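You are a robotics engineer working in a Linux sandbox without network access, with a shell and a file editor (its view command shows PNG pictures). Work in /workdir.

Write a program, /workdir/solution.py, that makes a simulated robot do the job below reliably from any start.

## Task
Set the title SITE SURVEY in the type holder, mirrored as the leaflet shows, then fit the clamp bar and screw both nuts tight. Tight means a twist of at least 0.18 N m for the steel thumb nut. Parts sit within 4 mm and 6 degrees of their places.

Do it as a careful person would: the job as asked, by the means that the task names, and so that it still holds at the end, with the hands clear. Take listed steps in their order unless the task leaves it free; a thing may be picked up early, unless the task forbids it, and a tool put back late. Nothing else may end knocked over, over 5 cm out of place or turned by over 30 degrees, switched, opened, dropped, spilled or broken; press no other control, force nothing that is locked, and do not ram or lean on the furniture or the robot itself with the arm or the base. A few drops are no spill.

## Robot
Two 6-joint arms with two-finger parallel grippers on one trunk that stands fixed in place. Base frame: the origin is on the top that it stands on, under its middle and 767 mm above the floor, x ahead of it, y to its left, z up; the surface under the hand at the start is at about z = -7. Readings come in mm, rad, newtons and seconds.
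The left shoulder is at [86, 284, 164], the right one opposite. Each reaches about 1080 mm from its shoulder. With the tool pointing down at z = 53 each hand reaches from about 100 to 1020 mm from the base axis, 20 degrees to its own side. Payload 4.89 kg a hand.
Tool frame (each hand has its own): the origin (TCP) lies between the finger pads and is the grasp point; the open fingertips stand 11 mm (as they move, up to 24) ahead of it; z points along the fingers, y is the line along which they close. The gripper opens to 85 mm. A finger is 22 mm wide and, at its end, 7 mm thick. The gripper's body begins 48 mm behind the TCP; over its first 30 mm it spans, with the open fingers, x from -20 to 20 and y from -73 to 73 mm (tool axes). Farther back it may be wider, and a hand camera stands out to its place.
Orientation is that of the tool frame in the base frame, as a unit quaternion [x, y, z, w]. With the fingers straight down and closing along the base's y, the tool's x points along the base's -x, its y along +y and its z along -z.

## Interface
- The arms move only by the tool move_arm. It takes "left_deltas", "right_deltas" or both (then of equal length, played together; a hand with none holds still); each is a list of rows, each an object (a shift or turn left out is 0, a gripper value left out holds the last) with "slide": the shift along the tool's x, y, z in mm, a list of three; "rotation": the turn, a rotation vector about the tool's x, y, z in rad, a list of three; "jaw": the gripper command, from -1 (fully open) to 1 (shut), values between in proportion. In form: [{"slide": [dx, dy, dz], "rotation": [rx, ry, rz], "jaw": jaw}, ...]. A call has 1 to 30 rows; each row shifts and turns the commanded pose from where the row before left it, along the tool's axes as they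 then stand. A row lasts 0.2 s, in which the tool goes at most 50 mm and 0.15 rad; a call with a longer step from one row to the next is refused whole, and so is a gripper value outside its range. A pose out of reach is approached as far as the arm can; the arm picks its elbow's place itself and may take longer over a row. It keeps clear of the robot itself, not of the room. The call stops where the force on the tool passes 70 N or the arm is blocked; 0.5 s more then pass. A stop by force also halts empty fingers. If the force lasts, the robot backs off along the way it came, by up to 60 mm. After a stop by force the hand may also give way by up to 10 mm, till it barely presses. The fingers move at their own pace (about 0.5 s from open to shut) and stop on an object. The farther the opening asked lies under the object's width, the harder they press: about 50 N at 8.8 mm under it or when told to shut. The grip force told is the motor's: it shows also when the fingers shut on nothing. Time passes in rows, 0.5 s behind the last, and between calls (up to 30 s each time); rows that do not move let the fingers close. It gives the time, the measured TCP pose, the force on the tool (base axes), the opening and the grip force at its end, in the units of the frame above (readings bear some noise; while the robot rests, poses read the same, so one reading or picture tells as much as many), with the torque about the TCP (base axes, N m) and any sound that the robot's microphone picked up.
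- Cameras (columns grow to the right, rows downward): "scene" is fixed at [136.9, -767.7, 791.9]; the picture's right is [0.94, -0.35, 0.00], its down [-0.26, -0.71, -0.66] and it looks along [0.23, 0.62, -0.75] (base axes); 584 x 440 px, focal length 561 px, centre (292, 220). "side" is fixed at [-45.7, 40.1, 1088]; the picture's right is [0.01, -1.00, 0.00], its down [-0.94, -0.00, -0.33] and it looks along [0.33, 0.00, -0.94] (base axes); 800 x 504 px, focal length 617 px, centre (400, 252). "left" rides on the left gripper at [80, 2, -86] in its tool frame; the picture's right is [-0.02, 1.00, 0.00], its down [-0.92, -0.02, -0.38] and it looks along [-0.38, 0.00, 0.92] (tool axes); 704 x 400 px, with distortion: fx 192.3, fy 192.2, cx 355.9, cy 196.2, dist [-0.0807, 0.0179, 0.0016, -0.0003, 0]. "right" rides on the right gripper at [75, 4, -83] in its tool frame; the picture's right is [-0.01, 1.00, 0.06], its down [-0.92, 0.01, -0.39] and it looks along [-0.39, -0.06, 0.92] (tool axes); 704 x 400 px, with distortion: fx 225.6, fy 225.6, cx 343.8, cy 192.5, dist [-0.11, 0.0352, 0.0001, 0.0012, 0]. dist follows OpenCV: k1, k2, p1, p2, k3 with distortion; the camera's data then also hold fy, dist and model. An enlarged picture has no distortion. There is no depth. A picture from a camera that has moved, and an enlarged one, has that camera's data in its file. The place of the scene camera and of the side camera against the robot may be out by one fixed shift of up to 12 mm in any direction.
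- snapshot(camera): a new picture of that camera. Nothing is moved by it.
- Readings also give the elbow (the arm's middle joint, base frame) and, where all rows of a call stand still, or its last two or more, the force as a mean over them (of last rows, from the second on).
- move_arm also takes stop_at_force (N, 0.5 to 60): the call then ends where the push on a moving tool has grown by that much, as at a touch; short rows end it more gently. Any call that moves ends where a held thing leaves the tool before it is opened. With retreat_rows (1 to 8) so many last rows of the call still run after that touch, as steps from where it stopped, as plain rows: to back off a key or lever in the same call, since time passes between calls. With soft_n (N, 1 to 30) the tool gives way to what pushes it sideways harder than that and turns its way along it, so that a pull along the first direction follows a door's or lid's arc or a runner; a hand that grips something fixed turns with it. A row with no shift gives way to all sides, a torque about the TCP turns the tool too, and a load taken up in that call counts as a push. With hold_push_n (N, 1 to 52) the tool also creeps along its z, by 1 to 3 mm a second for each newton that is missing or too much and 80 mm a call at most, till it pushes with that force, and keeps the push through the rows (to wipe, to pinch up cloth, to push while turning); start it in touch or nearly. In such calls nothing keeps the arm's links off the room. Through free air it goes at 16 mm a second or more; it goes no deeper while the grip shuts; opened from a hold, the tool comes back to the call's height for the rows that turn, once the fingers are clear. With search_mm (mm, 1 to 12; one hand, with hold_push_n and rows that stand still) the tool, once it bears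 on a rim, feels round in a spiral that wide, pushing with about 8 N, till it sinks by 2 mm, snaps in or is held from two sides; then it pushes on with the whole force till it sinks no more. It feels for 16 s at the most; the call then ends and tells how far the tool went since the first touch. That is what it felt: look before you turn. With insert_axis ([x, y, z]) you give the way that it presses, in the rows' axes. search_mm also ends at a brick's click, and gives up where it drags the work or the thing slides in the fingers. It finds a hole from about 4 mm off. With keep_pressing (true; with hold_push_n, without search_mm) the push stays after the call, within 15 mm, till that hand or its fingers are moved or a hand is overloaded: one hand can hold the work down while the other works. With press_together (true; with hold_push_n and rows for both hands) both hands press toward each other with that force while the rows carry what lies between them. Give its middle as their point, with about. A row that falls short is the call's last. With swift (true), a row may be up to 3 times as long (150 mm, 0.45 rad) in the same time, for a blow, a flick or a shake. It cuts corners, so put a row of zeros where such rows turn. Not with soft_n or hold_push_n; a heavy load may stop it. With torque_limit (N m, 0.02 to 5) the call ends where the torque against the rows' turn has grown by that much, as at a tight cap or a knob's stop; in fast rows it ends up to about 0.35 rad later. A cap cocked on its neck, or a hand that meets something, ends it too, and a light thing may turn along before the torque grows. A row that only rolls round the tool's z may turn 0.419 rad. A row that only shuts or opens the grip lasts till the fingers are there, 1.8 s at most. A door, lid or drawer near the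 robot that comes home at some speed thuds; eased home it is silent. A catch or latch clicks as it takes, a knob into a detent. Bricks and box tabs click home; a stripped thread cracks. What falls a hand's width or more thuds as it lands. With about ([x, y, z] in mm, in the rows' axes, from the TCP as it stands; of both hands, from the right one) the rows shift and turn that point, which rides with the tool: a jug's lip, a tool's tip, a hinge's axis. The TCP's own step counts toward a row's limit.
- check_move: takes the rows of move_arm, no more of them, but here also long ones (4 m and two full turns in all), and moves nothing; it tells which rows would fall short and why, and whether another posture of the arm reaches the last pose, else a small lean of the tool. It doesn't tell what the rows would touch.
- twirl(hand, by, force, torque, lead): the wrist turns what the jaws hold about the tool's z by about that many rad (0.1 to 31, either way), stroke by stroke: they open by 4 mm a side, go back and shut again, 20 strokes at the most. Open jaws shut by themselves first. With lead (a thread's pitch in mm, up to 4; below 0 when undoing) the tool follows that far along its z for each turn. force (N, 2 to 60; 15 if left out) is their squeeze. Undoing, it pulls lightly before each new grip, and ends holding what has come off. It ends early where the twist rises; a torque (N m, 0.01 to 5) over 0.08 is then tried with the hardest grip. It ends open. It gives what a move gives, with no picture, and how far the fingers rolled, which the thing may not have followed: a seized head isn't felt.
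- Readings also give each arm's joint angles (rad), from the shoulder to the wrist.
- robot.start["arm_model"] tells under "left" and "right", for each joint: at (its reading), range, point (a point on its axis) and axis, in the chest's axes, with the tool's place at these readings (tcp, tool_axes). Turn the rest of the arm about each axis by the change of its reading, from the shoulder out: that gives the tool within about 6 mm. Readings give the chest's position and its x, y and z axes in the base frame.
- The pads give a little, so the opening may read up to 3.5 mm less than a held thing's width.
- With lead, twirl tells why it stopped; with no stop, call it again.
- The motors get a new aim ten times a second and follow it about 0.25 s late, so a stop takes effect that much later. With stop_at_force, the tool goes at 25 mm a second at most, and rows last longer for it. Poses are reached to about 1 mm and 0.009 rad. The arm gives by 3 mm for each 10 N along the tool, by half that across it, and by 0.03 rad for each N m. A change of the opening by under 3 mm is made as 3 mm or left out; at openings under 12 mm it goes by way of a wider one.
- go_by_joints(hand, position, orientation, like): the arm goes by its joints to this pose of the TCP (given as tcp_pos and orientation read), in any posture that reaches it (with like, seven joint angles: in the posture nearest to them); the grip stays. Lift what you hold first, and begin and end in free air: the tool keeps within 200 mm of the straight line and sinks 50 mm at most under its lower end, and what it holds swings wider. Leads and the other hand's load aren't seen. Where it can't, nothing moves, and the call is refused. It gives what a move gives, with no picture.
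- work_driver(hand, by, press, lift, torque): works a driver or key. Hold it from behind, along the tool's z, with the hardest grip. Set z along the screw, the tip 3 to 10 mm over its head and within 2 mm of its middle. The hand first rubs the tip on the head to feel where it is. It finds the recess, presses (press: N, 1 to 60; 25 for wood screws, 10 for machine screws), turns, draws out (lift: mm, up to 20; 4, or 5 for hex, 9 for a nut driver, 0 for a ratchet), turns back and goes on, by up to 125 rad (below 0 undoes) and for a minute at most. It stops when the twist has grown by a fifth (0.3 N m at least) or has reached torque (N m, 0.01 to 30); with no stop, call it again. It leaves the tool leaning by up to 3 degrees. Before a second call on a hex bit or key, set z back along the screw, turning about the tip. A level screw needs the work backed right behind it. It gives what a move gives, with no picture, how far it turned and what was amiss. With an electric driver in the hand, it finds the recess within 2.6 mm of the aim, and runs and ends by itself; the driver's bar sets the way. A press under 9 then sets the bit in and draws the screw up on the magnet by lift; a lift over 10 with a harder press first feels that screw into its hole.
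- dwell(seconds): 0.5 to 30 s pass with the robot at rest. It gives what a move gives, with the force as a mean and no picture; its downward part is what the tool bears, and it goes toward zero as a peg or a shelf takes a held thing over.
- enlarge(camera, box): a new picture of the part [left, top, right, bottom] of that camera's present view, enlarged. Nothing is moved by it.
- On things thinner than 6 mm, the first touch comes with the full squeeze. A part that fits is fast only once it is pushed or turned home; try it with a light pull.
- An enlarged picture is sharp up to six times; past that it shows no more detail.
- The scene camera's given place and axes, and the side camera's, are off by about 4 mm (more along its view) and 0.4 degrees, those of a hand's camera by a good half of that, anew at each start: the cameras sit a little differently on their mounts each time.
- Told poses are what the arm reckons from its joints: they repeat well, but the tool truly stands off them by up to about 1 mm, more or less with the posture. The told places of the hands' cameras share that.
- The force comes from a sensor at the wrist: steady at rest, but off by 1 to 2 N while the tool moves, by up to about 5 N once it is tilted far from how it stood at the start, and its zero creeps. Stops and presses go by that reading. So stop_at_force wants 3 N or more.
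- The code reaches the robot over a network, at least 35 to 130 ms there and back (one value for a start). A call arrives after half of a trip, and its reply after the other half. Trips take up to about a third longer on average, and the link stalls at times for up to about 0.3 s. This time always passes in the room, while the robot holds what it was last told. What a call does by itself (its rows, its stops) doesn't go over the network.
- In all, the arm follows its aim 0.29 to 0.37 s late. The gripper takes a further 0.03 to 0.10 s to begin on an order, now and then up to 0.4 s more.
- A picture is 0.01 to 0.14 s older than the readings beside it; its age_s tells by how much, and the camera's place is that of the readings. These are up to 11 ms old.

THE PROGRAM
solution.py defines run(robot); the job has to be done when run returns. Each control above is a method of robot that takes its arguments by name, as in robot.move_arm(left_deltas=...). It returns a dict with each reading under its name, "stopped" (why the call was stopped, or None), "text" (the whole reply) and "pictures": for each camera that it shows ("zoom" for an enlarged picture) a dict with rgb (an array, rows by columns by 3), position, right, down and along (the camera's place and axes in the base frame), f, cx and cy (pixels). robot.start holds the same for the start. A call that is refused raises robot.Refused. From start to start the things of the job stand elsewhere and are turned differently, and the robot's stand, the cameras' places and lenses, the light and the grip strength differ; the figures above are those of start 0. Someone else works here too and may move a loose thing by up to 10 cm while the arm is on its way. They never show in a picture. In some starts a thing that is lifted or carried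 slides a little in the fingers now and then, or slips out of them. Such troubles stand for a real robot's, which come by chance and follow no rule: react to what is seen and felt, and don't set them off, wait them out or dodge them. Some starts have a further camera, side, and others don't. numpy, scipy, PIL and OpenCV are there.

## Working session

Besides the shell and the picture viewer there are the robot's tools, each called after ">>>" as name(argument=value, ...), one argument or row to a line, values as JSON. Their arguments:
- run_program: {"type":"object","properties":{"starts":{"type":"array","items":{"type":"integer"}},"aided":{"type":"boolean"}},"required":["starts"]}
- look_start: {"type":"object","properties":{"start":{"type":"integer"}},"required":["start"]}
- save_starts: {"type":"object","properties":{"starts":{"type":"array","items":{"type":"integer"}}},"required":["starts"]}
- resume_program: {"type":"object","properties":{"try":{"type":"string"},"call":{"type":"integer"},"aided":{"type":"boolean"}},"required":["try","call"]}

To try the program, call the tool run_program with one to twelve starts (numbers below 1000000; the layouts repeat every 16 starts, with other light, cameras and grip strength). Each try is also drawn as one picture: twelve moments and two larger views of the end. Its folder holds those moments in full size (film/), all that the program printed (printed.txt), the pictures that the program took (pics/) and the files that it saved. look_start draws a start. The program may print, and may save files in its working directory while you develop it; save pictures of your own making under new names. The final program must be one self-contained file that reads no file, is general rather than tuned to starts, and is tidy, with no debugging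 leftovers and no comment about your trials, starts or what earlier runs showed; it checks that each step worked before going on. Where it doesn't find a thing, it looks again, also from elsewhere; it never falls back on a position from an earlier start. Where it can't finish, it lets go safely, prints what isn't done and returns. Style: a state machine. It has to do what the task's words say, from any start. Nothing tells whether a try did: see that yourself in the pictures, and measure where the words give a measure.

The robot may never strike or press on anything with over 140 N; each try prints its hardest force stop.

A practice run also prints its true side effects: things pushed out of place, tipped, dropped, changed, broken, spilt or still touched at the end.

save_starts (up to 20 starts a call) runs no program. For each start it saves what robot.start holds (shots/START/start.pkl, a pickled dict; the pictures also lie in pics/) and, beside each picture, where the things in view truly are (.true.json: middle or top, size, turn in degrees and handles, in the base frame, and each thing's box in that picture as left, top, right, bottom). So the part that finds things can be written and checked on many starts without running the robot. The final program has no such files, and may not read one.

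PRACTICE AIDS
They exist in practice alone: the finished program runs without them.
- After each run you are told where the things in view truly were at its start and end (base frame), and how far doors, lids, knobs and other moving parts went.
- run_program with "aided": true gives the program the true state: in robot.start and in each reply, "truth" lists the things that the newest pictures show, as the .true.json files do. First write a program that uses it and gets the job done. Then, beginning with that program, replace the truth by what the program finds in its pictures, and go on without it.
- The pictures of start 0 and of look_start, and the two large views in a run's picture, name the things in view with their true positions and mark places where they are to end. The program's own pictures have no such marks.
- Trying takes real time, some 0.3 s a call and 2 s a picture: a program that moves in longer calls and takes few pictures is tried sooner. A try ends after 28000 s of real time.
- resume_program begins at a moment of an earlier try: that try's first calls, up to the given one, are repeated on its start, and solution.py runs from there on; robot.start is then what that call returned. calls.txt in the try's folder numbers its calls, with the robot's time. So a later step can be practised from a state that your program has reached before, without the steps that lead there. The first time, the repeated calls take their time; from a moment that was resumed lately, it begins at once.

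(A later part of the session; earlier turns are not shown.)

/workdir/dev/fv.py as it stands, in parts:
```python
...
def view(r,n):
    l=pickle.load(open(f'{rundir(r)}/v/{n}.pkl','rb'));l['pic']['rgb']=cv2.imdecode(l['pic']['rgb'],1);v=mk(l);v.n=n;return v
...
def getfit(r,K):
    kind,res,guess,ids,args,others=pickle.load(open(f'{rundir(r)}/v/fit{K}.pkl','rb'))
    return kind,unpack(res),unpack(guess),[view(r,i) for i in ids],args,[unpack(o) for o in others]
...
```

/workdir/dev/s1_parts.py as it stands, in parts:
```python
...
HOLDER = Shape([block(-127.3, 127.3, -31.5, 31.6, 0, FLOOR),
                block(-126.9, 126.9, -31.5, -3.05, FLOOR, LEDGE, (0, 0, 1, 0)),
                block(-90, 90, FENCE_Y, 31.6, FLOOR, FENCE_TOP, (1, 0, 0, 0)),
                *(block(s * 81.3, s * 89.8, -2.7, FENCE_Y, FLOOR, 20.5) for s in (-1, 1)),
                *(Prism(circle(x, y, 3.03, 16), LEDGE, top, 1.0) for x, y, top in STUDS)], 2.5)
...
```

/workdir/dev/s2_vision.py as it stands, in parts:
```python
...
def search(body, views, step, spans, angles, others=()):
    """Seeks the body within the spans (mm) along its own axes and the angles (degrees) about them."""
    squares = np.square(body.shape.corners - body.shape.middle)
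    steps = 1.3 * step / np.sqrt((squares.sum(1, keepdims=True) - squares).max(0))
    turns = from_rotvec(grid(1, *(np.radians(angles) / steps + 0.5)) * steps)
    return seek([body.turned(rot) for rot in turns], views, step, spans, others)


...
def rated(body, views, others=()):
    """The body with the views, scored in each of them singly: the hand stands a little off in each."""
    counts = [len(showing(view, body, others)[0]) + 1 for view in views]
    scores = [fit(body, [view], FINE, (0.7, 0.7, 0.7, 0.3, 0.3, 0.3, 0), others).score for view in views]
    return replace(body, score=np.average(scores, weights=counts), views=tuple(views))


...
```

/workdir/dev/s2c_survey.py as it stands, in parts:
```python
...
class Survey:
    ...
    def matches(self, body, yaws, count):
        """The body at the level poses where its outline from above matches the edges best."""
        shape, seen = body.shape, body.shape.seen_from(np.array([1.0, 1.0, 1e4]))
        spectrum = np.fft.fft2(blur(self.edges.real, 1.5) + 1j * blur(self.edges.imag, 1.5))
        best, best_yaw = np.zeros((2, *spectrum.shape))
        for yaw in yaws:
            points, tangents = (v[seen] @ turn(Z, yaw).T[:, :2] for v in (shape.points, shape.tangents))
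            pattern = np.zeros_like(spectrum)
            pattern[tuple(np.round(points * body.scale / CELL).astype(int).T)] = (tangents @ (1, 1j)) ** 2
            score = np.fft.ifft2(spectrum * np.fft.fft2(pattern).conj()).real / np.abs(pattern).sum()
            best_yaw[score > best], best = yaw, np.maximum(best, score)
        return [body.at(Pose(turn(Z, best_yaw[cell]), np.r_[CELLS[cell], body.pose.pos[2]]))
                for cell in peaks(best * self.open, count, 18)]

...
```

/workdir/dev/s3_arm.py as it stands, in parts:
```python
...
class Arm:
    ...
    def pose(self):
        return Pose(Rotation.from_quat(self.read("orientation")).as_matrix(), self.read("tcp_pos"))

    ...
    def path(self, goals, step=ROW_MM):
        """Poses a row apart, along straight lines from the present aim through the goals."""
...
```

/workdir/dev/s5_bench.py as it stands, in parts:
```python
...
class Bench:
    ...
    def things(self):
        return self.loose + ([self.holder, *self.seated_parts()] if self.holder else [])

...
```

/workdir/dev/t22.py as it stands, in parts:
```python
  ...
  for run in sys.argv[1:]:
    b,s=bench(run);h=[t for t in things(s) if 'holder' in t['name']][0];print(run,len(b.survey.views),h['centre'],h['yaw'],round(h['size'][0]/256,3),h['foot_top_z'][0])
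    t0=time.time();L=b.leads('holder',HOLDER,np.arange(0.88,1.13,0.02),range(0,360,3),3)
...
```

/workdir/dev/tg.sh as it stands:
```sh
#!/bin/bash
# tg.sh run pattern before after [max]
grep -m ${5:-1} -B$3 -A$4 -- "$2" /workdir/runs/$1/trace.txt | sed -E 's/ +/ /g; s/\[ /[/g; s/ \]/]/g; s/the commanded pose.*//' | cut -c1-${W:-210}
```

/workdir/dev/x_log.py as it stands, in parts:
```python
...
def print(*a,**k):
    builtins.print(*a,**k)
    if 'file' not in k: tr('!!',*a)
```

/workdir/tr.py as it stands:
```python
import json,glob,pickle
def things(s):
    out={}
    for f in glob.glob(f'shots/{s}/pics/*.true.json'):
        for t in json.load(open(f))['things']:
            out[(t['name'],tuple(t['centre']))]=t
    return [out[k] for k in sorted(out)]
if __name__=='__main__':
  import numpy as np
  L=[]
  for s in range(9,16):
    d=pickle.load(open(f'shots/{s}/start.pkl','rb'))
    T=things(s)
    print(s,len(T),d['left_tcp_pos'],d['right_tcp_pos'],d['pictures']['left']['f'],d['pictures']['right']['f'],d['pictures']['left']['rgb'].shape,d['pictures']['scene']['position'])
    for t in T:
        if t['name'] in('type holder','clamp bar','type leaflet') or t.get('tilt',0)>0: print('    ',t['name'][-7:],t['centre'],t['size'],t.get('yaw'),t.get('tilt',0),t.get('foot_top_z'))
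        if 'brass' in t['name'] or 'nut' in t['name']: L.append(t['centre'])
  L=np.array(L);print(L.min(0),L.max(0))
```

View /workdir/pics/a.png

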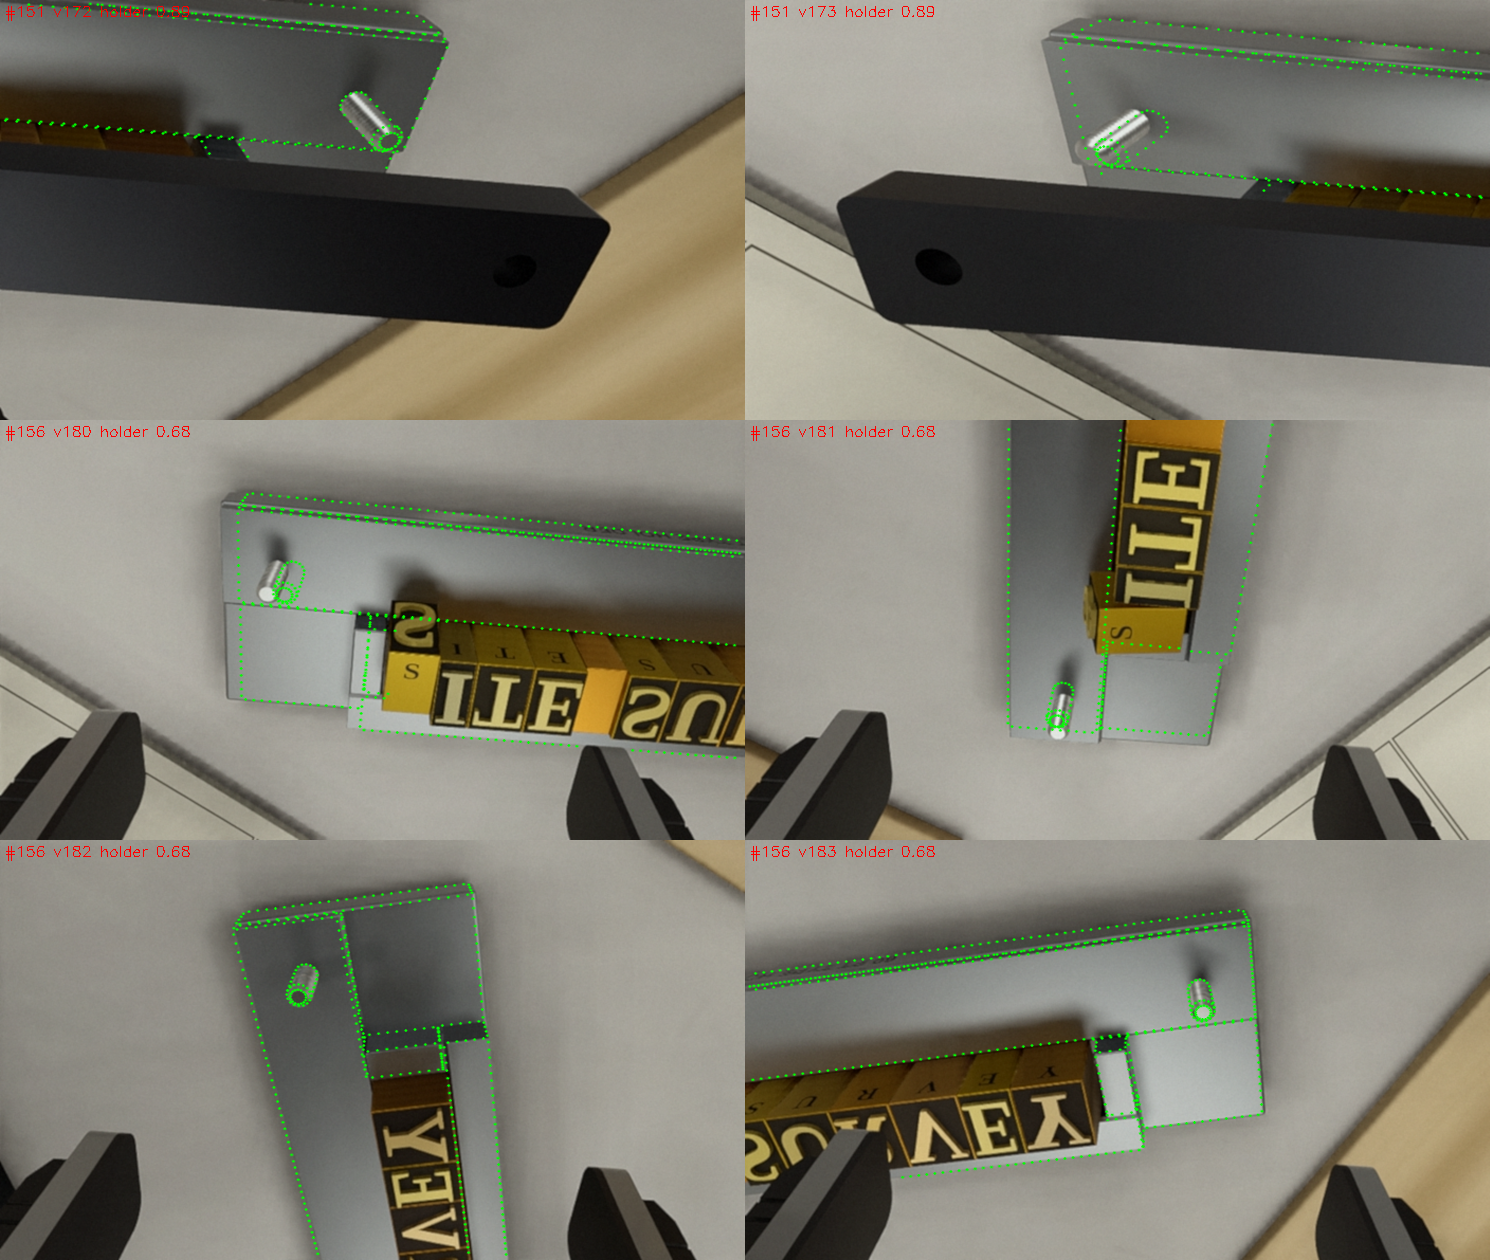

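```bash
cd /workdir/dev; R=/workdir/runs/020_start10/trace.txt; grep "holder" $R | head -8 | sed -E 's/ +/ /g' | cut -c1-170; W=170 ./tg.sh 020_start10 "SET_PIECE 0" 10 22
```

```text
 38.3 leads holder [(450, 47, 10, 0.97, 0.69), (461, 31, -2, 1.0, 0.61)]
 75.1 locate #1 [32, 33, 34, 35] 'holder' at [451.4 45.6 10.8] yaw -61.2 up [-0. -0. 1.] sc 0.980 score 0.67 [-0.45 -1.42 1.85 -0. 0. 0.5 ]
 75.1 locate #2 [32, 33, 34, 35] 'holder' at [450.9 45.4 11.7] yaw -61.3 up [ 0. -0. 1.] sc 0.984 score 0.68 [-0.47 -1.91 2.65 -0. -0. 0.38]
 75.1 locate #3 [32, 33, 34, 35] 'holder' at [451.7 46. 9.4] yaw -61.5 up [0. 0. 1.] sc 0.996 score 0.58 [ 1.31 -0.97 0.18 0. -0. 0.25]
 75.1 locate #4 [32, 33, 34, 35] 'holder' at [449.9 47.2 12.2] yaw -61.3 up [0. 0. 1.] sc 0.964 score 0.68 [-0.6 -1.93 3.44 0. -0. 0.38]
 75.1 locate #5 [32, 33, 34, 35] 'holder' at [452.4 46.5 7.1] yaw -61.3 up [ 0. -0. 1.] sc 1.006 score 0.59 [ 1.2 -2.14 3.74 -0. -0. 0.36]
 285.8 locate #28 [76] 'holder' at [451.9 43.9 12.2] yaw -61.3 up [0. 0. 1.] sc 0.964 score 0.76 [ 3.88 0.13 -0. -0. -0. 0.07]
 285.8 track #29 [76] 'holder' 0.76 [ 3.88 0.13 -0. -0. -0. 0.07]
 270.0 leads unknown [(502, -10, 8, 1.0, 0.25), (292, -320, 8, 1.0, 0.22), (432, 116, 8, 1.0, 0.16)]
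 270.0 CHOOSE 0 call 200 cpu 85
 270.0 PICK 0 call 200 cpu 85
 270.0 grasp 'S' at [319.6 372.4 14.8] yaw 24.0 up [0. -0. 1.] sc 0.964 score 0.98 left rest None lean 0 roll 4 play 14 room 20.52 rough 0.00
 275.4 mv l 17 [313.7 369.1 85.6] err [0.65 -0.64 0.05 0.06 0.25 -0.22] F [0. -0.3 0.4]
 275.4 track #27 [75] 'S' 1.00 [-0.34 -0.1 0. -0. 0. 0.35] 0.36
 276.5 mv l 1 [313.3 369.1 65.6] err [0.68 -0.34 0.05 0.06 0.25 -0.13] F [-0.8 0.4 0.1]
 278.2 mv l 5 [313.9 369.3 40.4] err [0.05 -0.41 0.25 0.06 0.25 -0.13] F [-0.3 0. 0.4]
 279.6 grip 8.25 20.70
 281.2 mv l 4 [313.6 369.2 85.7] err [0.31 0.03 -0.1 0. -0. -0.] F [-0.1 -0.4 -0.3] off [-419.86 33.45 40.33]
 281.2 SET_PIECE 0 call 207 cpu 85
 285.8 mv l 18 [505.9 -42.4 89.8] top 91 err [0.36 -1.25 0.79 -0.32 -0.14 -0.01] F [-0.4 0.3 -0.4] off [39.73 -0.96 44.45]
 285.8 locate #28 [76] 'holder' at [451.9 43.9 12.2] yaw -61.3 up [0. 0. 1.] sc 0.964 score 0.76 [3.88 0.13 -0. -0. -0. 0.07]
 285.8 track #29 [76] 'holder' 0.76 [3.88 0.13 -0. -0. -0. 0.07]
 287.1 mv l 1 [486.9 -8.5 81.7] err [0.08 -0.47 -0.33 -0.05 0.1 0.05] F [-0.2 -0.8 0.3] off [-3.15 -1.74 36.32]
 287.1 refit #30 [77] 'S' 0.81 [0.7 -0.82 0.15 -0.24 0.56 -0.05]
 287.1 load firm True [-6.8 -0.3 25.7] tilt 0.89
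 289.2 mv l 6 [487.6 -7.5 57.1] err [0.07 -0.03 -0.02 0.06 0.21 0.1] F [-0.8 -0.1 0.1] off [-2.7 -1.39 11.92]
 291.4 mv l 7 [488.8 -7.2 46.5] err [-0.25 -0.44 -0.15 0.06 0.21 0.1] F [-0.8 0.4 -0.3] off [-2.38 -0.19 1.32]
 292.7 mv l 3 [489.9 -9.5 46.] err [0.3 -0.28 -0.25 -0.08 0.42 0.01] F [-0.9 2.3 0.2] off [0.03 -0.23 0.8]
 292.7 touch False [-0.39 0.13 0.25] [-0.9 2.3 0.2]
 293.7 mv l 1 [489.7 -9.5 45.8] err [1. -0.45 -0.07 0.06 0.21 0.] F [-1.7 3.3 0.9] off [0.07 -0.5 0.62]
 293.7 touch False [-0.88 0.66 0.05] [-1.7 3.3 0.9]
 294.7 mv l 1 [489.8 -9.6 45.6] err [1.47 -0.41 0.13 -0.08 0.42 0.01] F [-5.3 6.6 2.2] off [0.07 -0.37 0.4]
 294.7 touch False [-1.07 1.09 -0.15] [-5.3 6.6 2.2]
 296.5 grip 29.25 29.10
 297.9 mv l 3 [491.1 -10.2 90.7] err [-1.38 0.6 -0.19 0. -0.67 -0.] F [-0.7 0. -0.5]
 297.9 VERIFY 0 call 219 cpu 85
 297.9 locate #31 [78] 'holder' at [451.7 44.3 12.2] yaw -61.3 up [0. 0. 1.] sc 0.964 score 0.78 [-0.49 0.02 0. -0. -0. 0.]
 297.9 track #32 [78] 'holder' 0.78 [-0.5 0.02 0. -0. -0. 0.]
 297.9 track #33 [79] 'S' 0.99 [0.02 -0.29 0.08 -0.11 -0.12 0.05] 0.32
 297.9 CHOOSE 1 call 221 cpu 86
 297.9 PICK 1 call 221 cpu 86
```

```bash
cd /workdir/dev; R=/workdir/runs/020_start10/trace.txt; grep "track.*'holder'" $R | head -14 | sed -E 's/ +/ /g' | cut -c1-100; python3 - <<'E'
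from fv import *
import re
L=[l for l in open('/workdir/runs/020_start10/trace.txt') if re.search("track.*'holder'",l)][:12]
ims=[]
for l in L:
    n=int(re.search(r'\[(\d+)',l).group(1));v=view('020_start10',n);im=cv2.resize(v.rgb,(400,228)).copy();cv2.putText(im,l.split()[0],(3,14),0,.5,(255,0,0));ims.append(im)
cv2.imwrite('/workdir/pics/a.png',np.vstack([np.hstack(ims[i:i+3]) for i in range(0,12,3)])[...,::-1])
E
```

```text
 285.8 track #29 [76] 'holder' 0.76 [ 3.88 0.13 -0. -0. -0. 0.07]
 297.9 track #32 [78] 'holder' 0.78 [-0.5 0.02 0. -0. -0. 0. ]
 342.4 track #39 [85] 'holder' 0.75 [ 0.63 -0.12 -0. -0. -0. 0.14]
 355.1 track #42 [87] 'holder' 0.78 [ 1.52 0.32 -0. -0. 0. -0.15]
 443.4 track #55 [100] 'holder' 0.75 [-0.36 -0.2 0. 0. -0. -0.05]
 454.4 track #58 [102] 'holder' 0.76 [-0.06 -0.16 -0. -0. -0. -0.03]
 468.8 track #62 [105] 'holder' 0.74 [-0.15 0.04 -0. 0. -0. -0.01]
 482.0 track #65 [107] 'holder' 0.75 [-0.24 0.07 0. 0. -0. -0.01]
 494.8 track #70 [110] 'holder' 0.72 [-0.18 0.07 -0. 0. -0. 0. ]
 531.0 track #79 [117] 'holder' 0.73 [ 0.51 -0.09 -0. 0. -0. 0.06]
 566.6 track #88 [124] 'holder' 0.74 [-0.29 0.1 -0. 0. -0. 0.01]
 579.3 track #91 [126] 'holder' 0.73 [-0.02 0.01 -0. 0. -0. -0.1 ]
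 590.8 track #96 [129] 'holder' 0.68 [ 0.84 0.06 0. 0. -0. 0.04]
 603.6 track #99 [131] 'holder' 0.70 [ 0.81 -0.11 -0. 0. -0. -0.05]
```

View /workdir/pics/a.png

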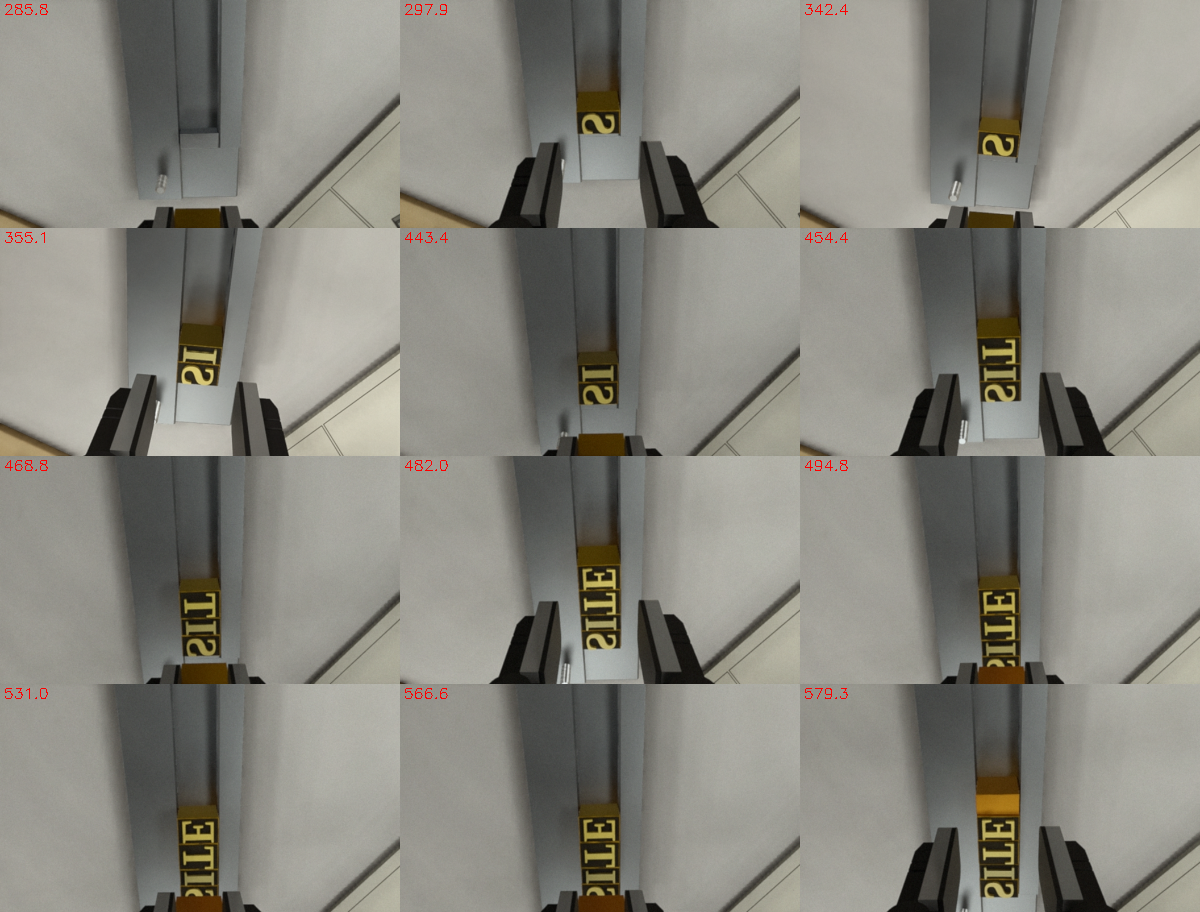

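```bash
cd /workdir/dev; python3 fv.py 020_start10 2 c2 | tail -3; W=130 ./tg.sh 020_start10 "leads holder" 0 7; grep -h " cal " /workdir/runs/020_start10/trace.txt; sed -n '/^def search/,$p' s2_vision.py
```

```text
 38.3 leads holder [(450, 47, 10, 0.97, 0.69), (461, 31, -2, 1.0, 0.61)]
 66.6 mv r 6 [491.1 -28.9 72.7] err [0.4 -0.5 -0.88 -0. -0.16 0.1] F [-0.2 -0.1 -0.1]
 69.9 mv r 11 [491.3 -28.3 72.4] err [-0.69 0.2 -0.58 0.23 -0.12 -0.12] F [0.2 -0.2 0.6]
 71.8 mv r 4 [409.2 122.3 72.2] err [0.58 0.33 -0.38 0.44 -0.17 -0.01] F [0.3 -0.5 -0.2]
 75.1 mv r 11 [410. 122.1 72.] err [-0.34 -0.24 -0.18 -0.09 -0.07 -0.04] F [0.4 -0.3 0.1]
 75.1 locate #1 [32, 33, 34, 35] 'holder' at [451.4 45.6 10.8] yaw -61.2 up [-0. -0. 1.] sc 0.980 score 0.67 [-0.45 -1.42 1.85 -0.
 75.1 locate #2 [32, 33, 34, 35] 'holder' at [450.9 45.4 11.7] yaw -61.3 up [0. -0. 1.] sc 0.984 score 0.68 [-0.47 -1.91 2.65 -0. 
 75.1 locate #3 [32, 33, 34, 35] 'holder' at [451.7 46. 9.4] yaw -61.5 up [0. 0. 1.] sc 0.996 score 0.58 [1.31 -0.97 0.18 0. -0. 0
   9.2   cal 1.00
  27.8   cal 0.99
def search(body, views, step, spans, angles, others=()):
    """Seeks the body within the spans (mm) along its own axes and the angles (degrees) about them."""
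    squares = np.square(body.shape.corners - body.shape.middle)
    steps = 1.3 * step / np.sqrt((squares.sum(1, keepdims=True) - squares).max(0))
    turns = from_rotvec(grid(1, *(np.radians(angles) / steps + 0.5)) * steps)
    return seek([body.turned(rot) for rot in turns], views, step, spans, others)


def ranked(bodies):
    return sorted(bodies, key=lambda body: -body.score)


def best_of(bodies):
    return ranked(bodies)[0]


def match_edges(view, body, reach, others):
    """Seeks the body's edges within reach (mm) of where they should show.

    Returns the edge points that were found, the normals of the planes through the eye and the
    found edges, and how many points should show.
    """
    points, directions = showing(view, body, others)
    if not len(points):
        return points, points, 0
    pixels = view.project(points)
    along = unit(view.project(points + 0.1 * directions) - pixels)
    sideways = np.c_[-along[:, 1], along[:, 0]]
    span = reach * view.pixels_per_mm(points.mean(0)) + 1
    offsets = np.arange(-int(span) - 2, int(span) + 3)
    lines = pixels[:, None] + offsets[None, :, None] * sideways[:, None]
    profile = np.mean([sample(view.smooth, lines + k * along[:, None]) for k in (-2, 0, 2)], 0)
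    step = np.linalg.norm(profile[:, 2:] - profile[:, :-2], axis=2)
    left, peak, right, offsets = step[:, :-2], step[:, 1:-1], step[:, 2:], offsets[2:-2]
    merit = ((peak >= left) & (peak > right) & (peak > view.grain)) * np.sqrt(peak)
    merit = merit * np.exp(-(offsets / span) ** 2)
    found = np.flatnonzero(merit.max(1) > 0)
    best = found, merit.argmax(1)[found]
    bend = np.minimum(left[best] - 2 * peak[best] + right[best], -1e-6)
    shift = offsets[best[1]] + 0.5 * (left[best] - right[best]) / bend
    edge = pixels[found] + shift[:, None] * sideways[found]
    return points[found], unit(np.cross(view.rays(edge), view.rays(edge + along[found]))), len(points)


def fit(body, views, reaches, slack, others=()):
    """Moves the body onto the edges in the views, in rounds of shrinking reach.

    slack is how far it may be out: along and about its own axes (mm, degrees) and in size.
    The score of the result is the share of its edge points that lie on an edge.
    """
    stiffness = 1 / np.square(np.r_[slack[:3], np.radians(slack[3:6]), slack[6]] + 1e-7)
    moved = np.zeros(7)
    body = body.at(body.pose)
    for reach in reaches:
        rows, misses, expected = [], [], 0
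        for view in views:
            points, normals, count = match_edges(view, body, reach, others)
            local, normal = body.local(points), normals @ body.pose.rot
            rows.append(np.c_[normal, body.scale * np.cross(local, normal), (local * normal).sum(1)])
            misses.append((normals * (points - view.eye)).sum(1))
            expected += count
        rows, misses, change = np.vstack(rows), np.concatenate(misses), np.zeros(7)
        for _ in range(4):
            weighted = rows.T * 4 / (1 + ((misses + rows @ change) / (0.4 * reach)) ** 2)
            change = -np.linalg.solve(weighted @ rows + np.diag(stiffness), weighted @ misses + stiffness * moved)
        moved += change
        body.pose = body.pose @ Pose(from_rotvec(change[3:6]), change[:3])
        body.scale += change[6]
        body.score = np.count_nonzero(np.abs(misses + rows @ change) < reach) / max(expected, 20)
    return body


FINE = (0.8, 0.6, 0.4, 0.35)


def locate(body, views, spans, angles, others=(), growth=0.0):
    """Finds the body within the spans and angles, from coarse to fine."""
    spans, angles = np.array(spans, float), np.array(angles, float)
    slack = (*np.minimum(spans, 3), *np.minimum(angles, 5), growth)
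    coarse = search(body, views, np.clip(spans.max() / 5, 1.0, 2.0), spans, angles, others)
    starts = [coarse, fit(coarse, views, (2.0, 1.5, 1.0), slack, others)]
    starts = [seek([start], views, 0.6, np.minimum(spans, 1.9), others) for start in starts]
    return best_of([fit(start, views, FINE, slack, others) for start in starts])


def refit(body, views, slack, others=()):
    """The body within the slack (mm along and degrees about its axes) of where it was expected."""
    return fit(seek([body], views, 0.5, slack[:3], others), views, FINE, (*slack, 0), others)


def track(body, views, slack, spans, angles, others=()):
    """The body about where it was expected, unless it fits clearly better farther off."""
    near = refit(body, views, slack, others)
    if near.score > 0.9:
        return near
    far = locate(body, views, spans, angles, others)
    return far if far.score > near.score + 0.06 else near


def rated(body, views, others=()):
    """The body with the views, scored in each of them singly: the hand stands a little off in each."""
    counts = [len(showing(view, body, others)[0]) + 1 for view in views]
    scores = [fit(body, [view], FINE, (0.7, 0.7, 0.7, 0.3, 0.3, 0.3, 0), others).score for view in views]
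    return replace(body, score=np.average(scores, weights=counts), views=tuple(views))


def levelled(body):
    """The body set square, if it all but stands on one of its faces."""
    face = np.round(body.up)
    return body.turned(swing(face, body.up)) if degrees_between(face, body.up) < 3 else body


def true_mount(views, gap):
    """Where the camera truly sits on the tool, judged by the finger pads in its views."""
    for view in views:
        view.screens = []
    told = pads_body(views[0].tool, gap)
    starts = [seek([told], views, 0.7, (4.5, 5.5, 4.5)), told]
    seen = best_of([fit(start, views, (1.0, 0.7, 0.5, 0.3, 0.3), (5, 5, 5, 0.3, 0.3, 0.3, 0)) for start in starts])
    return views[0].tool.inverse() @ told.pose @ seen.pose.inverse() @ views[0].pose, seen.score
```

View /workdir/pics/a.png

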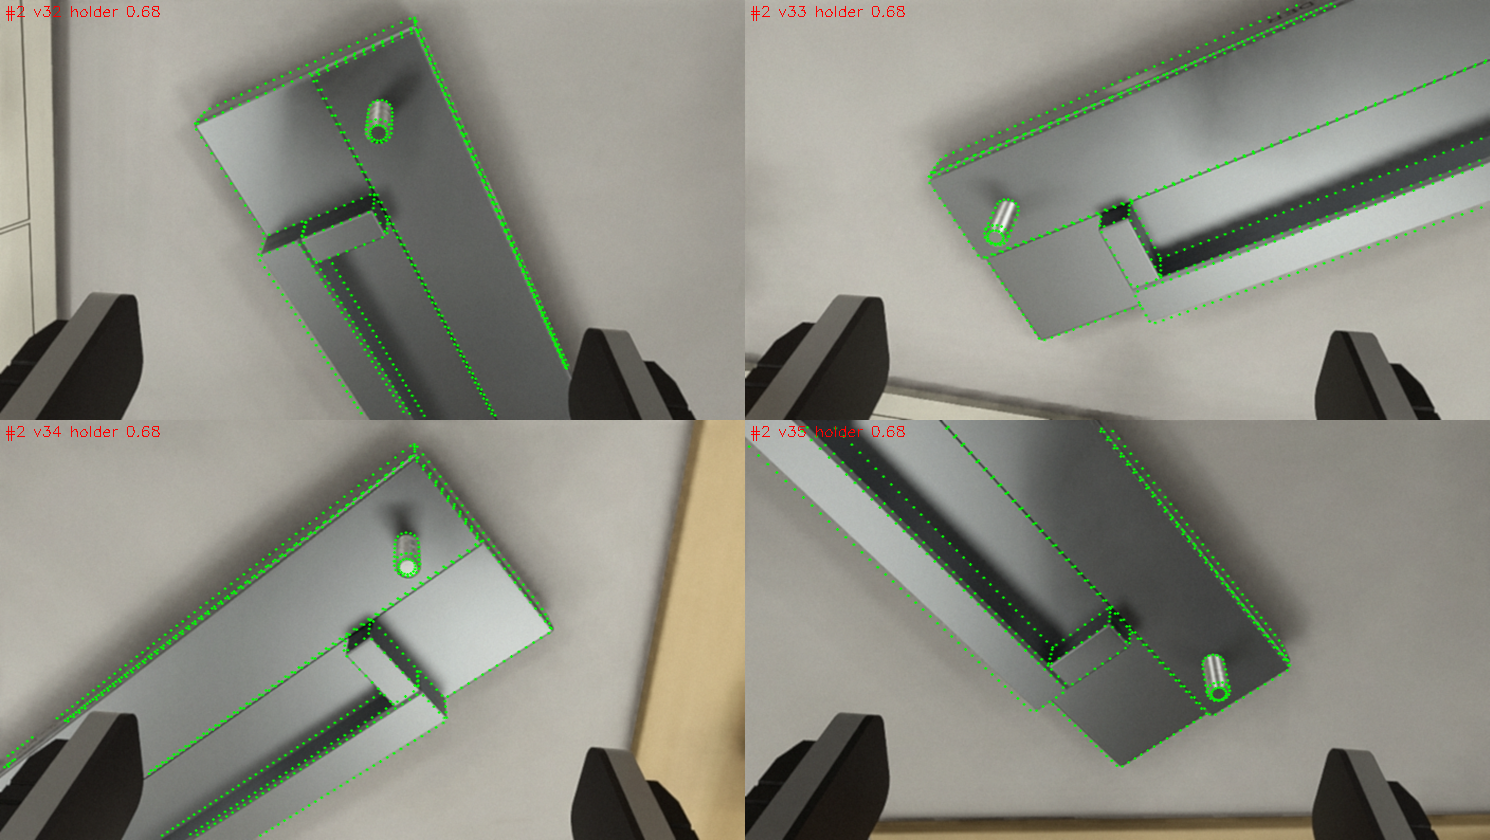

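```bash
cd /workdir/dev; sed -n '/^def \|^[A-Z_, ]* = /p' s1_parts.py | cut -c1-150 | head -50; cat > t31.py <<'E'
from t22 import *
import glob,copy
def cross(shape):
    s=copy.copy(shape);k=np.abs(s.tangents[:,0])<0.9
    for n in ('points','tangents','first','second','rounded'): setattr(s,n,getattr(s,n)[k])
    return s
E=cross(HOLDER)
for run in sorted(os.path.basename(r) for r in glob.glob('runs/0[12][089]_*') if r[5:8]>'017'):
    s=int(run.split('start')[1]);h=[t for t in things(s) if 'holder' in t['name']][0];out=[]
    for k in range(1,6):
        _,res,g,V,a,o=getfit(run,k)
        out.append((res.scale,res.score,rated(replace(res,shape=E),V).score,res))
    a=max(out,key=lambda o:o[1]);b=max(out,key=lambda o:o[1]+o[2]);t=h['size'][0]/256
    print(run,'old %.1f new %.1f'%((a[0]-t)*256,(b[0]-t)*256),'dz %.1f'%(b[3].pose.pos[2]-h['foot_top_z'][0]),' '.join('%.0f:%.2f,%.2f'%((o[0]-t)*256,o[1],o[2]) for o in out))
E
timeout 550 python3 t31.py
```

```text
PAD_HALF_WIDTH, PAD_LENGTH, PAD_THICKNESS = 11.0, 37.3, 6.6
def tip_ahead(gap):
def gripper_shape(gap):
CAMERA_HOUSING = Shape([block(-13, 13, -13, 13, -27, -2), block(-13, 13, 13, 58, -27, -12)], 20.0)
def pads_body(tool, gap):
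FLOOR, LEDGE, FENCE_TOP, STUD_TOP = 11.0, 14.2, 21.3, 28.5
FENCE_Y, STOP_X = 18.5, 81.2
STUDS = np.array([[112.0, -15.0, STUD_TOP], [-112.0, -15.0, STUD_TOP]])
HOLDER = Shape([block(-127.3, 127.3, -31.5, 31.6, 0, FLOOR),
BAR_HALF_WIDTH, BAR_THICKNESS, KNOB_RADIUS, KNOB_TOP = 11.45, 8.0, 6.5, 19.3
BAR_OUTLINE = np.vstack([circle(x * 121, y * (BAR_HALF_WIDTH - 3), 3, 12)[np.arange(3 * i, 3 * i + 4) % 12]
BAR = Shape([Prism(BAR_OUTLINE, 0, BAR_THICKNESS), Prism(circle(0, 0, KNOB_RADIUS, 24), BAR_THICKNESS, KNOB_TOP, 0.8)],
NUT_RADIUS, NUT_HEIGHT = 11.8, 11.0
NUT = Shape([Prism(circle(0, 0, NUT_RADIUS), 0, NUT_HEIGHT)], 2.0, [(circle(0, 0, 3.18, 32), NUT_HEIGHT, 1)])
TITLE = "SITE SURVEY"
WIDTHS = {"E": 14, "I": 10, "L": 12, "N": 21, "O": 21, "R": 16, "S": 13, "T": 15, "U": 17, "V": 18, "Y": 19, " ": 11}
DEPTH, SHOULDER, FACE, SPACE_HEIGHT = 21.0, 21.85, 23.3, 20.0
GLYPHS = {
def glyph(letter, width, height):
def face_glyph(letter):
def piece_size(letter):
def piece_shape(letter):
def shape_of(name):
def words_for(name):
SEATS = [(letter, np.array([STOP_X - end + WIDTHS[letter] / 2, FENCE_Y - DEPTH / 2, FLOOR]))
def holder_with_row(count):
018_start12 old 0.2 new 0.2 dz 0.5 0:0.82,0.89 0:0.79,0.89 4:0.65,0.59 -3:0.76,0.56 -4:0.70,0.54
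018_start13 old -0.3 new -0.0 dz -0.8 -0:0.78,0.87 1:0.76,0.76 -0:0.79,0.87 6:0.67,0.50 9:0.64,0.48
018_start26 old -0.0 new -0.0 dz 1.0 -1:0.72,0.81 -0:0.76,0.81 6:0.68,0.52 4:0.68,0.53 -5:0.62,0.50
018_start9 old -0.5 new -0.5 dz 0.3 -1:0.81,0.86 -1:0.81,0.85 3:0.64,0.60 7:0.54,0.51 12:0.50,0.47
019_start0 old 0.1 new 0.1 dz 0.4 0:0.82,0.91 0:0.82,0.91 1:0.79,0.89 2:0.73,0.67 -3:0.77,0.65
019_start1 old -0.6 new -0.6 dz 1.2 -1:0.73,0.85 -1:0.73,0.85 -8:0.69,0.54 -5:0.72,0.59 0:0.71,0.82
019_start11 old -0.0 new -0.0 dz 0.5 -0:0.74,0.88 -0:0.75,0.87 3:0.63,0.60 -4:0.73,0.61 -5:0.69,0.58
019_start12 old 0.0 new 0.0 dz 0.6 0:0.82,0.87 0:0.81,0.86 -2:0.79,0.62 5:0.59,0.50 -5:0.69,0.57
019_start25 old -0.5 new -0.5 dz 0.3 -0:0.84,0.86 -0:0.84,0.85 5:0.62,0.44 -5:0.66,0.54 -7:0.57,0.49
019_start4 old -0.1 new -0.1 dz -0.9 -1:0.72,0.75 -0:0.75,0.76 6:0.72,0.56 7:0.69,0.55 -5:0.71,0.52
019_start5 old 0.3 new 0.3 dz -0.5 0:0.74,0.87 0:0.73,0.87 -3:0.70,0.62 -4:0.64,0.63 2:0.58,0.78
019_start7 old -0.4 new -0.4 dz 0.3 -0:0.83,0.86 -1:0.80,0.80 -0:0.83,0.86 -4:0.68,0.51 -12:0.57,0.50
020_start10 old -5.1 new -1.1 dz -0.1 -1:0.67,0.81 -0:0.68,0.79 3:0.58,0.60 -5:0.68,0.53 5:0.59,0.55
020_start14 old -0.1 new 0.1 dz 1.8 0:0.78,0.84 -0:0.79,0.81 -2:0.74,0.70 -4:0.69,0.51 -7:0.63,0.45
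020_start25 old -8.2 new -3.6 dz 2.5 -6:0.38,0.22 -40:0.35,0.16 -4:0.34,0.27 -18:0.35,0.22 -8:0.38,0.21
020_start29 old 0.1 new 0.1 dz -0.4 -8:0.65,0.56 -0:0.68,0.84 -7:0.63,0.57 0:0.69,0.86 -8:0.65,0.57
020_start4 old 0.2 new 0.2 dz -0.2 -0:0.76,0.85 6:0.72,0.56 0:0.79,0.85 -4:0.70,0.54 7:0.69,0.56
020_start5 old -0.2 new -0.2 dz -0.6 -0:0.71,0.86 -2:0.70,0.69 -0:0.68,0.87 5:0.56,0.47 -4:0.62,0.50
020_start7 old -0.4 new -0.4 dz -0.2 -0:0.83,0.89 -0:0.83,0.89 -1:0.78,0.88 3:0.71,0.64 -4:0.68,0.64
020_start9 old -0.6 new -0.6 dz 0.4 -1:0.83,0.87 -1:0.83,0.87 5:0.68,0.55 9:0.65,0.49 12:0.64,0.48
```

```bash
cd /workdir/dev; W=150 ./tg.sh 020_start14 "!! FIT_BAR" 16 1 | grep -v "^[0-9. ]*mv [lr] 2 "; echo; W=170 ./tg.sh 020_start25 "!! TIGHTEN" 19 12
```

```text
 811.0 grip 0.03 12.00
 812.3 mv r 3 [457.1 -414. 80.2] err [0. 0.01 -0.1 -0. 0. -0.] F [-0.2 1.2 -1.5] off [-415.02 13.48 42.6]
 812.3 FIT_BAR 11 call 608 cpu 127
 815.1 mv r 10 [318.7 -20.4 78.4] top 80 err [0.21 0.09 1.3 0.14 -0.13 0.05] F [-0.2 0.9 -1.4] off [0.01 0.14 40.69]
 815.1 refit #136 [167, 168] 'bar' 0.89 [0.8 0.21 -0.28 -0.05 -0.05 0.11]
 815.1 load firm True [2. 0.8 24.5] tilt 0.39
 815.1 locate #137 [167, 168] 'holder' at [304.5 -26. 6.7] yaw 111.3 up [0. 0. 1.] sc 0.925 score 0.87 [-0. -0.36 -0. -0. 0. 0.21]
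 815.1 track #138 [167, 168] 'holder' 0.87 [-0. -0.36 0. -0. 0. 0.21]
 815.1 refit #139 [167, 168] 'holder' 0.64 [0.01 -0.7 -0. 0. -0. -0.03]
 818.1 mv r 6 [320.8 -20. 52.5] err [-0.6 0.43 1.21 0.1 -0.18 0.01] F [-0.8 1. -0.9] off [0.36 -0.7 14.51]
 823.0 call 617 move_arm stopped in row 6 (right hand): the force on the tool changed by as much as was asked; 
 823.0 touch True [-0.2 -0.09 14.62] [-0.2 0.3 0.9]
 826.2 call 618 move_arm the right tool went since the first touch: [-0.2, -1.0, -6.3] | stopped in row 3 (right hand): it sank and bears again, or is
 826.2 !! FIT_BAR: the clamp bar does not go over the studs.
 826.2 at right [320. -22. 46.] lean 2 roll -18 gap 12.00 F [-1.7 -0.2 3.5] off [0.39 0.77 7.97]

1279.5 grip 12.14 23.90
1281.0 mv r 4 [402.4 -243.1 78.1] err [0.3 -0.1 -0. -0. 0.11 -0.] F [-1.2 -1. -1.6] off [6.46 -276.15 28.61]
1281.0 START_NUT 13 call 819 cpu 154
1283.3 mv r 7 [245.4 -15.6 83.6] err [0.04 0.06 0.34 0.43 0.16 0.38] F [-1.4 -1.2 -0.6] off [-0.11 -0.17 34.11]
1283.3 refit #177 [200] 'nut' 0.77 [-0.02 0.6 -0.02 -0.19 -0.22 0.01]
1283.3 load firm True [0.2 0.4 22.8] tilt 0.20
1283.3 locate #178 [200] 'holder' at [333.5 59.8 15.2] yaw 33.2 up [0. 0. 1.] sc 1.023 score 0.76 [0.55 -0.38 -0. -0. -0. -0.1]
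1283.3 track #179 [200] 'holder' 0.73 [0.52 -0.25 0. -0. -0. -0.03]
1283.3 refit #180 [200] 'holder' 0.69 [0.08 -0.19 0. -0. -0. -0.1]
1285.6 mv r 6 [246.2 -15.5 58.9] err [-0.08 0.48 -0.44 -0.16 0.43 -0.24] F [-1. -1. -1.2] off [-0.2 0.54 9.39]
1286.8 mv r 2 [246.9 -15.8 57.9] err [-0.42 -0.2 0.56 -0.16 0.43 -0.24] F [-1.2 -0.4 -0.5] off [0.22 -0.1 8.39]
1288.1 call 825 move_arm stopped in row 4 (right hand): the force on the tool changed by as much as was asked; 
1288.1 touch True [0.35 -0.18 5.94] [-0.8 -0.3 -2.6]
1288.1 TIGHTEN 13 call 825 cpu 155
1296.2 call 826 twirl fingers rolled: 2.269 | strokes: 2
1297.3 grip 32.14 32.00
1301.2 mv r 16 [246. -15.9 56.4] err [0.12 -0.11 -0.86 0.04 -0.11 -0.13] F [-0.9 -0.4 -0.5]
1302.6 call 829 twirl fingers rolled: 0.0 | strokes: 0 | stopped: the grip shut on nothing
1304.1 mv r 4 [244.4 -14.2 104.5] err [-0. 0.46 0. 0. 0. -0.] F [-0.3 -1. -0.7]
1304.1 !! TIGHTEN: the thumb nut did not come tight (the grip shut on nothing).
1304.1 at right [244. -14. 104.] lean 0 roll -8 gap 0.00 F [-0.3 -1. -0.7]
1304.1 RECOVER 13 call 830 cpu 155
1305.6 grip 38.14 38.00
1305.6 RECHECK 13 call 831 cpu 155
1307.2 mv r 1 [246.9 -15.9 98.1] err [-0.25 -0.33 0.04 -0.31 -0.14 0.37] F [-1.3 -0.6 -0.5]
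1310.2 mv r 11 [247. -15.8 98.] err [-0.34 0.39 0.14 -0.07 0.15 -0.26] F [-1. -1.5 -0.4]
1310.2 locate #181 [201, 202] 'nut' at [245.6 -16.3 20.8] yaw 40.2 up [-0. 0. 1.] sc 1.023 score 0.39 [-1.05 0.4 -12.33 0.59 0.39 0.03]
1310.2 locate #182 [201, 202] 'nut' at [241.1 -17.7 21.8] yaw 45.7 up [0.24 -0.6 0.77] sc 1.023 score 0.40 [-4. -1.19 -9.98 -36.83 -14.79 0.8]
1312.1 mv r 1 [258. 10. 77.4] err [-0.25 -0.54 0.59 0.25 0.03 0.03] F [-1.6 -1.1 0.]
1315.2 mv r 11 [257.8 10.2 78.1] err [0.52 0.04 -0.11 0.06 0.15 -0.11] F [-1.3 -1. -0.2]
1317.1 mv r 5 [409.4 108.9 78.4] err [-0.27 -0.35 -0.41 0.21 0.09 -0.18] F [-1.4 -0.4 -0.8]
1320.2 mv r 11 [409.3 108.7 78.1] err [-0.43 0.06 -0.11 0.06 -0.15 0.35] F [-1. -1. -0.5]
```

```bash
cd /workdir/dev; python3 fv.py 020_start14 138 139 c2 | tail -3; cp ../pics/a.png ../pics/b.png; grep -n "locate.*'nut'" /workdir/runs/020_start25/trace.txt | tail -2 | cut -c1-170
```

```text
1073:1930.3    locate #207 [331, 332] 'nut' at [233.9   5.6  15.2] yaw -0.0 up [-0.01 -0.    1.  ] sc 1.023 score 0.96 [-0.08 -0.24  0.16 -0.13  0.37  0.  ]
1087:1989.6    locate #209 [337, 338] 'nut' at [234.    5.7  15.1] yaw -0.0 up [-0.02 -0.01  1.  ] sc 1.023 score 0.97 [-0.08  0.04 -0.15 -0.65  0.93 -0.  ]
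```

View /workdir/pics/b.png

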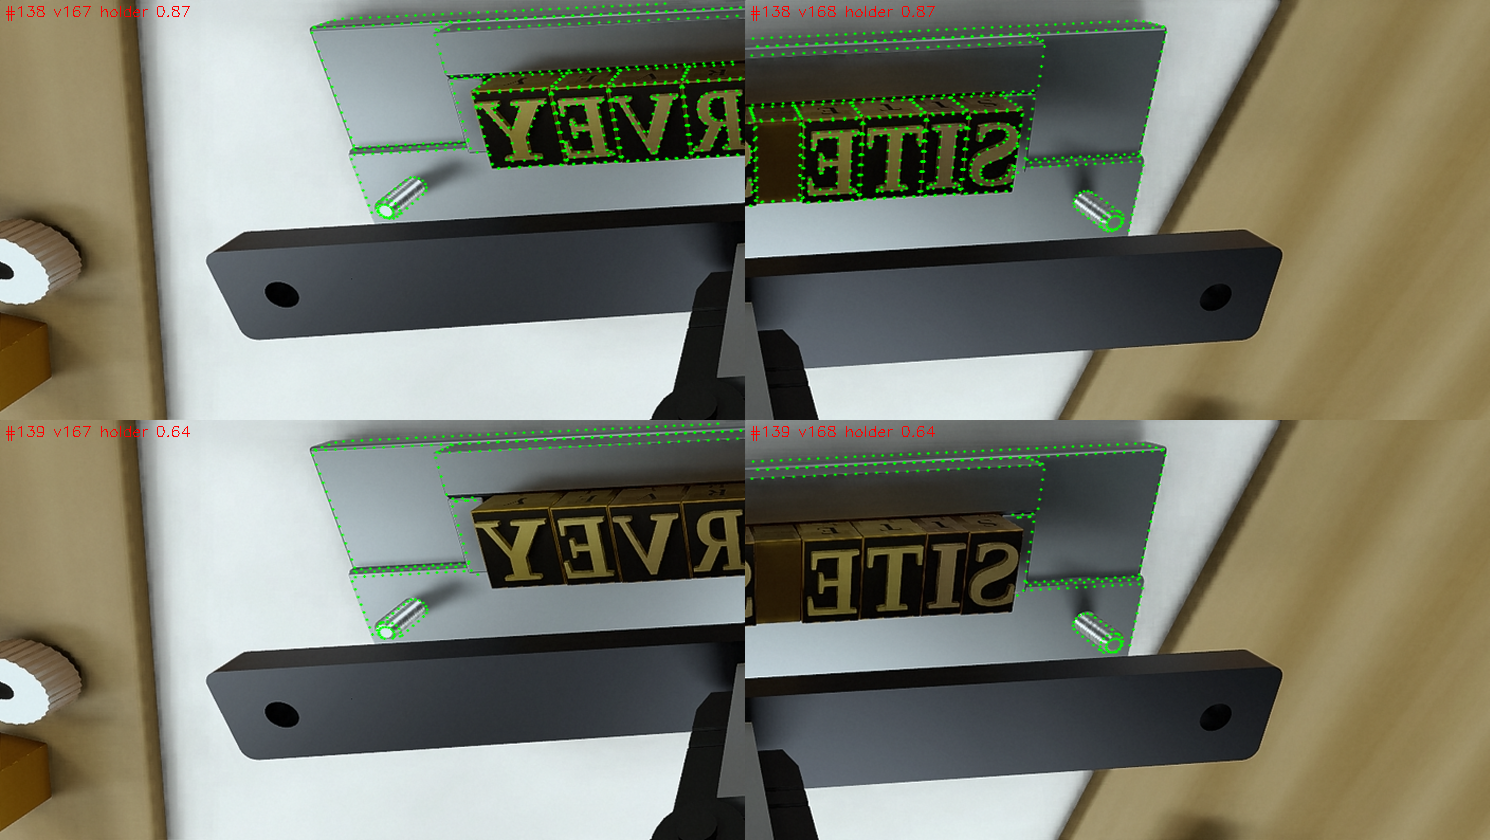

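```bash
cd /workdir; grep -n "twirl" runs/020_start25/calls.txt | sed -n '1p;$p' | cut -c1-150; grep -B3 -m1 "twirl" runs/020_start25/calls.txt | cut -c1-160;  grep -E "^ *82[3-6]\b" runs/020_start25/calls.txt | cut -c1-160; cat > solution.py <<'E'
import numpy as np
def run(robot):
    h='right' if robot.start['right_tcp_pos'][2]<150 else 'left'
    def mv(tag,rows,**k):
        r=robot.move_arm(**{h+'_deltas':rows},**k)
        print(tag,r[h+'_tcp_pos'],r[h+'_force'],r[h+'_ft_torque'][2],(r['stopped'] or '')[:70]);return r
    mv('free',[{}])
    mv('touch',[{'slide':[0,0,1.2]}]*7,stop_at_force=3.5)
    for i in range(4):
        mv('turn',[{'rotation':[0,0,0.14]}]*(6 if i else 1),hold_push_n=6)
        mv('pull',[{'slide':[0,0,-1.25]}]*2)
        mv('back',[{'slide':[0,0,1.25]}]*2)
E
grep -h -B1 "TIGHTEN 1" runs/0{19,20}_*/trace.txt | grep touch | sed -E 's/.*True \[ *([^]]*)\].*/\1/' | awk '{printf "%.1f ",$3}'
```

```text
758:758 1038.6 s twirl
829:829 1302.6 s twirl
755 1028.2 s move_arm
756 1029.3 s move_arm
757 1030.7 s move_arm
758 1038.6 s twirl
823 1285.6 s move_arm
824 1286.8 s move_arm
825 1288.1 s move_arm
826 1296.2 s twirl
5.7 5.6 6.6 6.6 6.5 5.6 5.8 5.5 7.6 7.2 5.8 5.9 5.4 5.2 5.2 5.9 7.0 7.0 6.8 6.9 5.7 5.9 5.6 5.7 6.2 7.0 
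```

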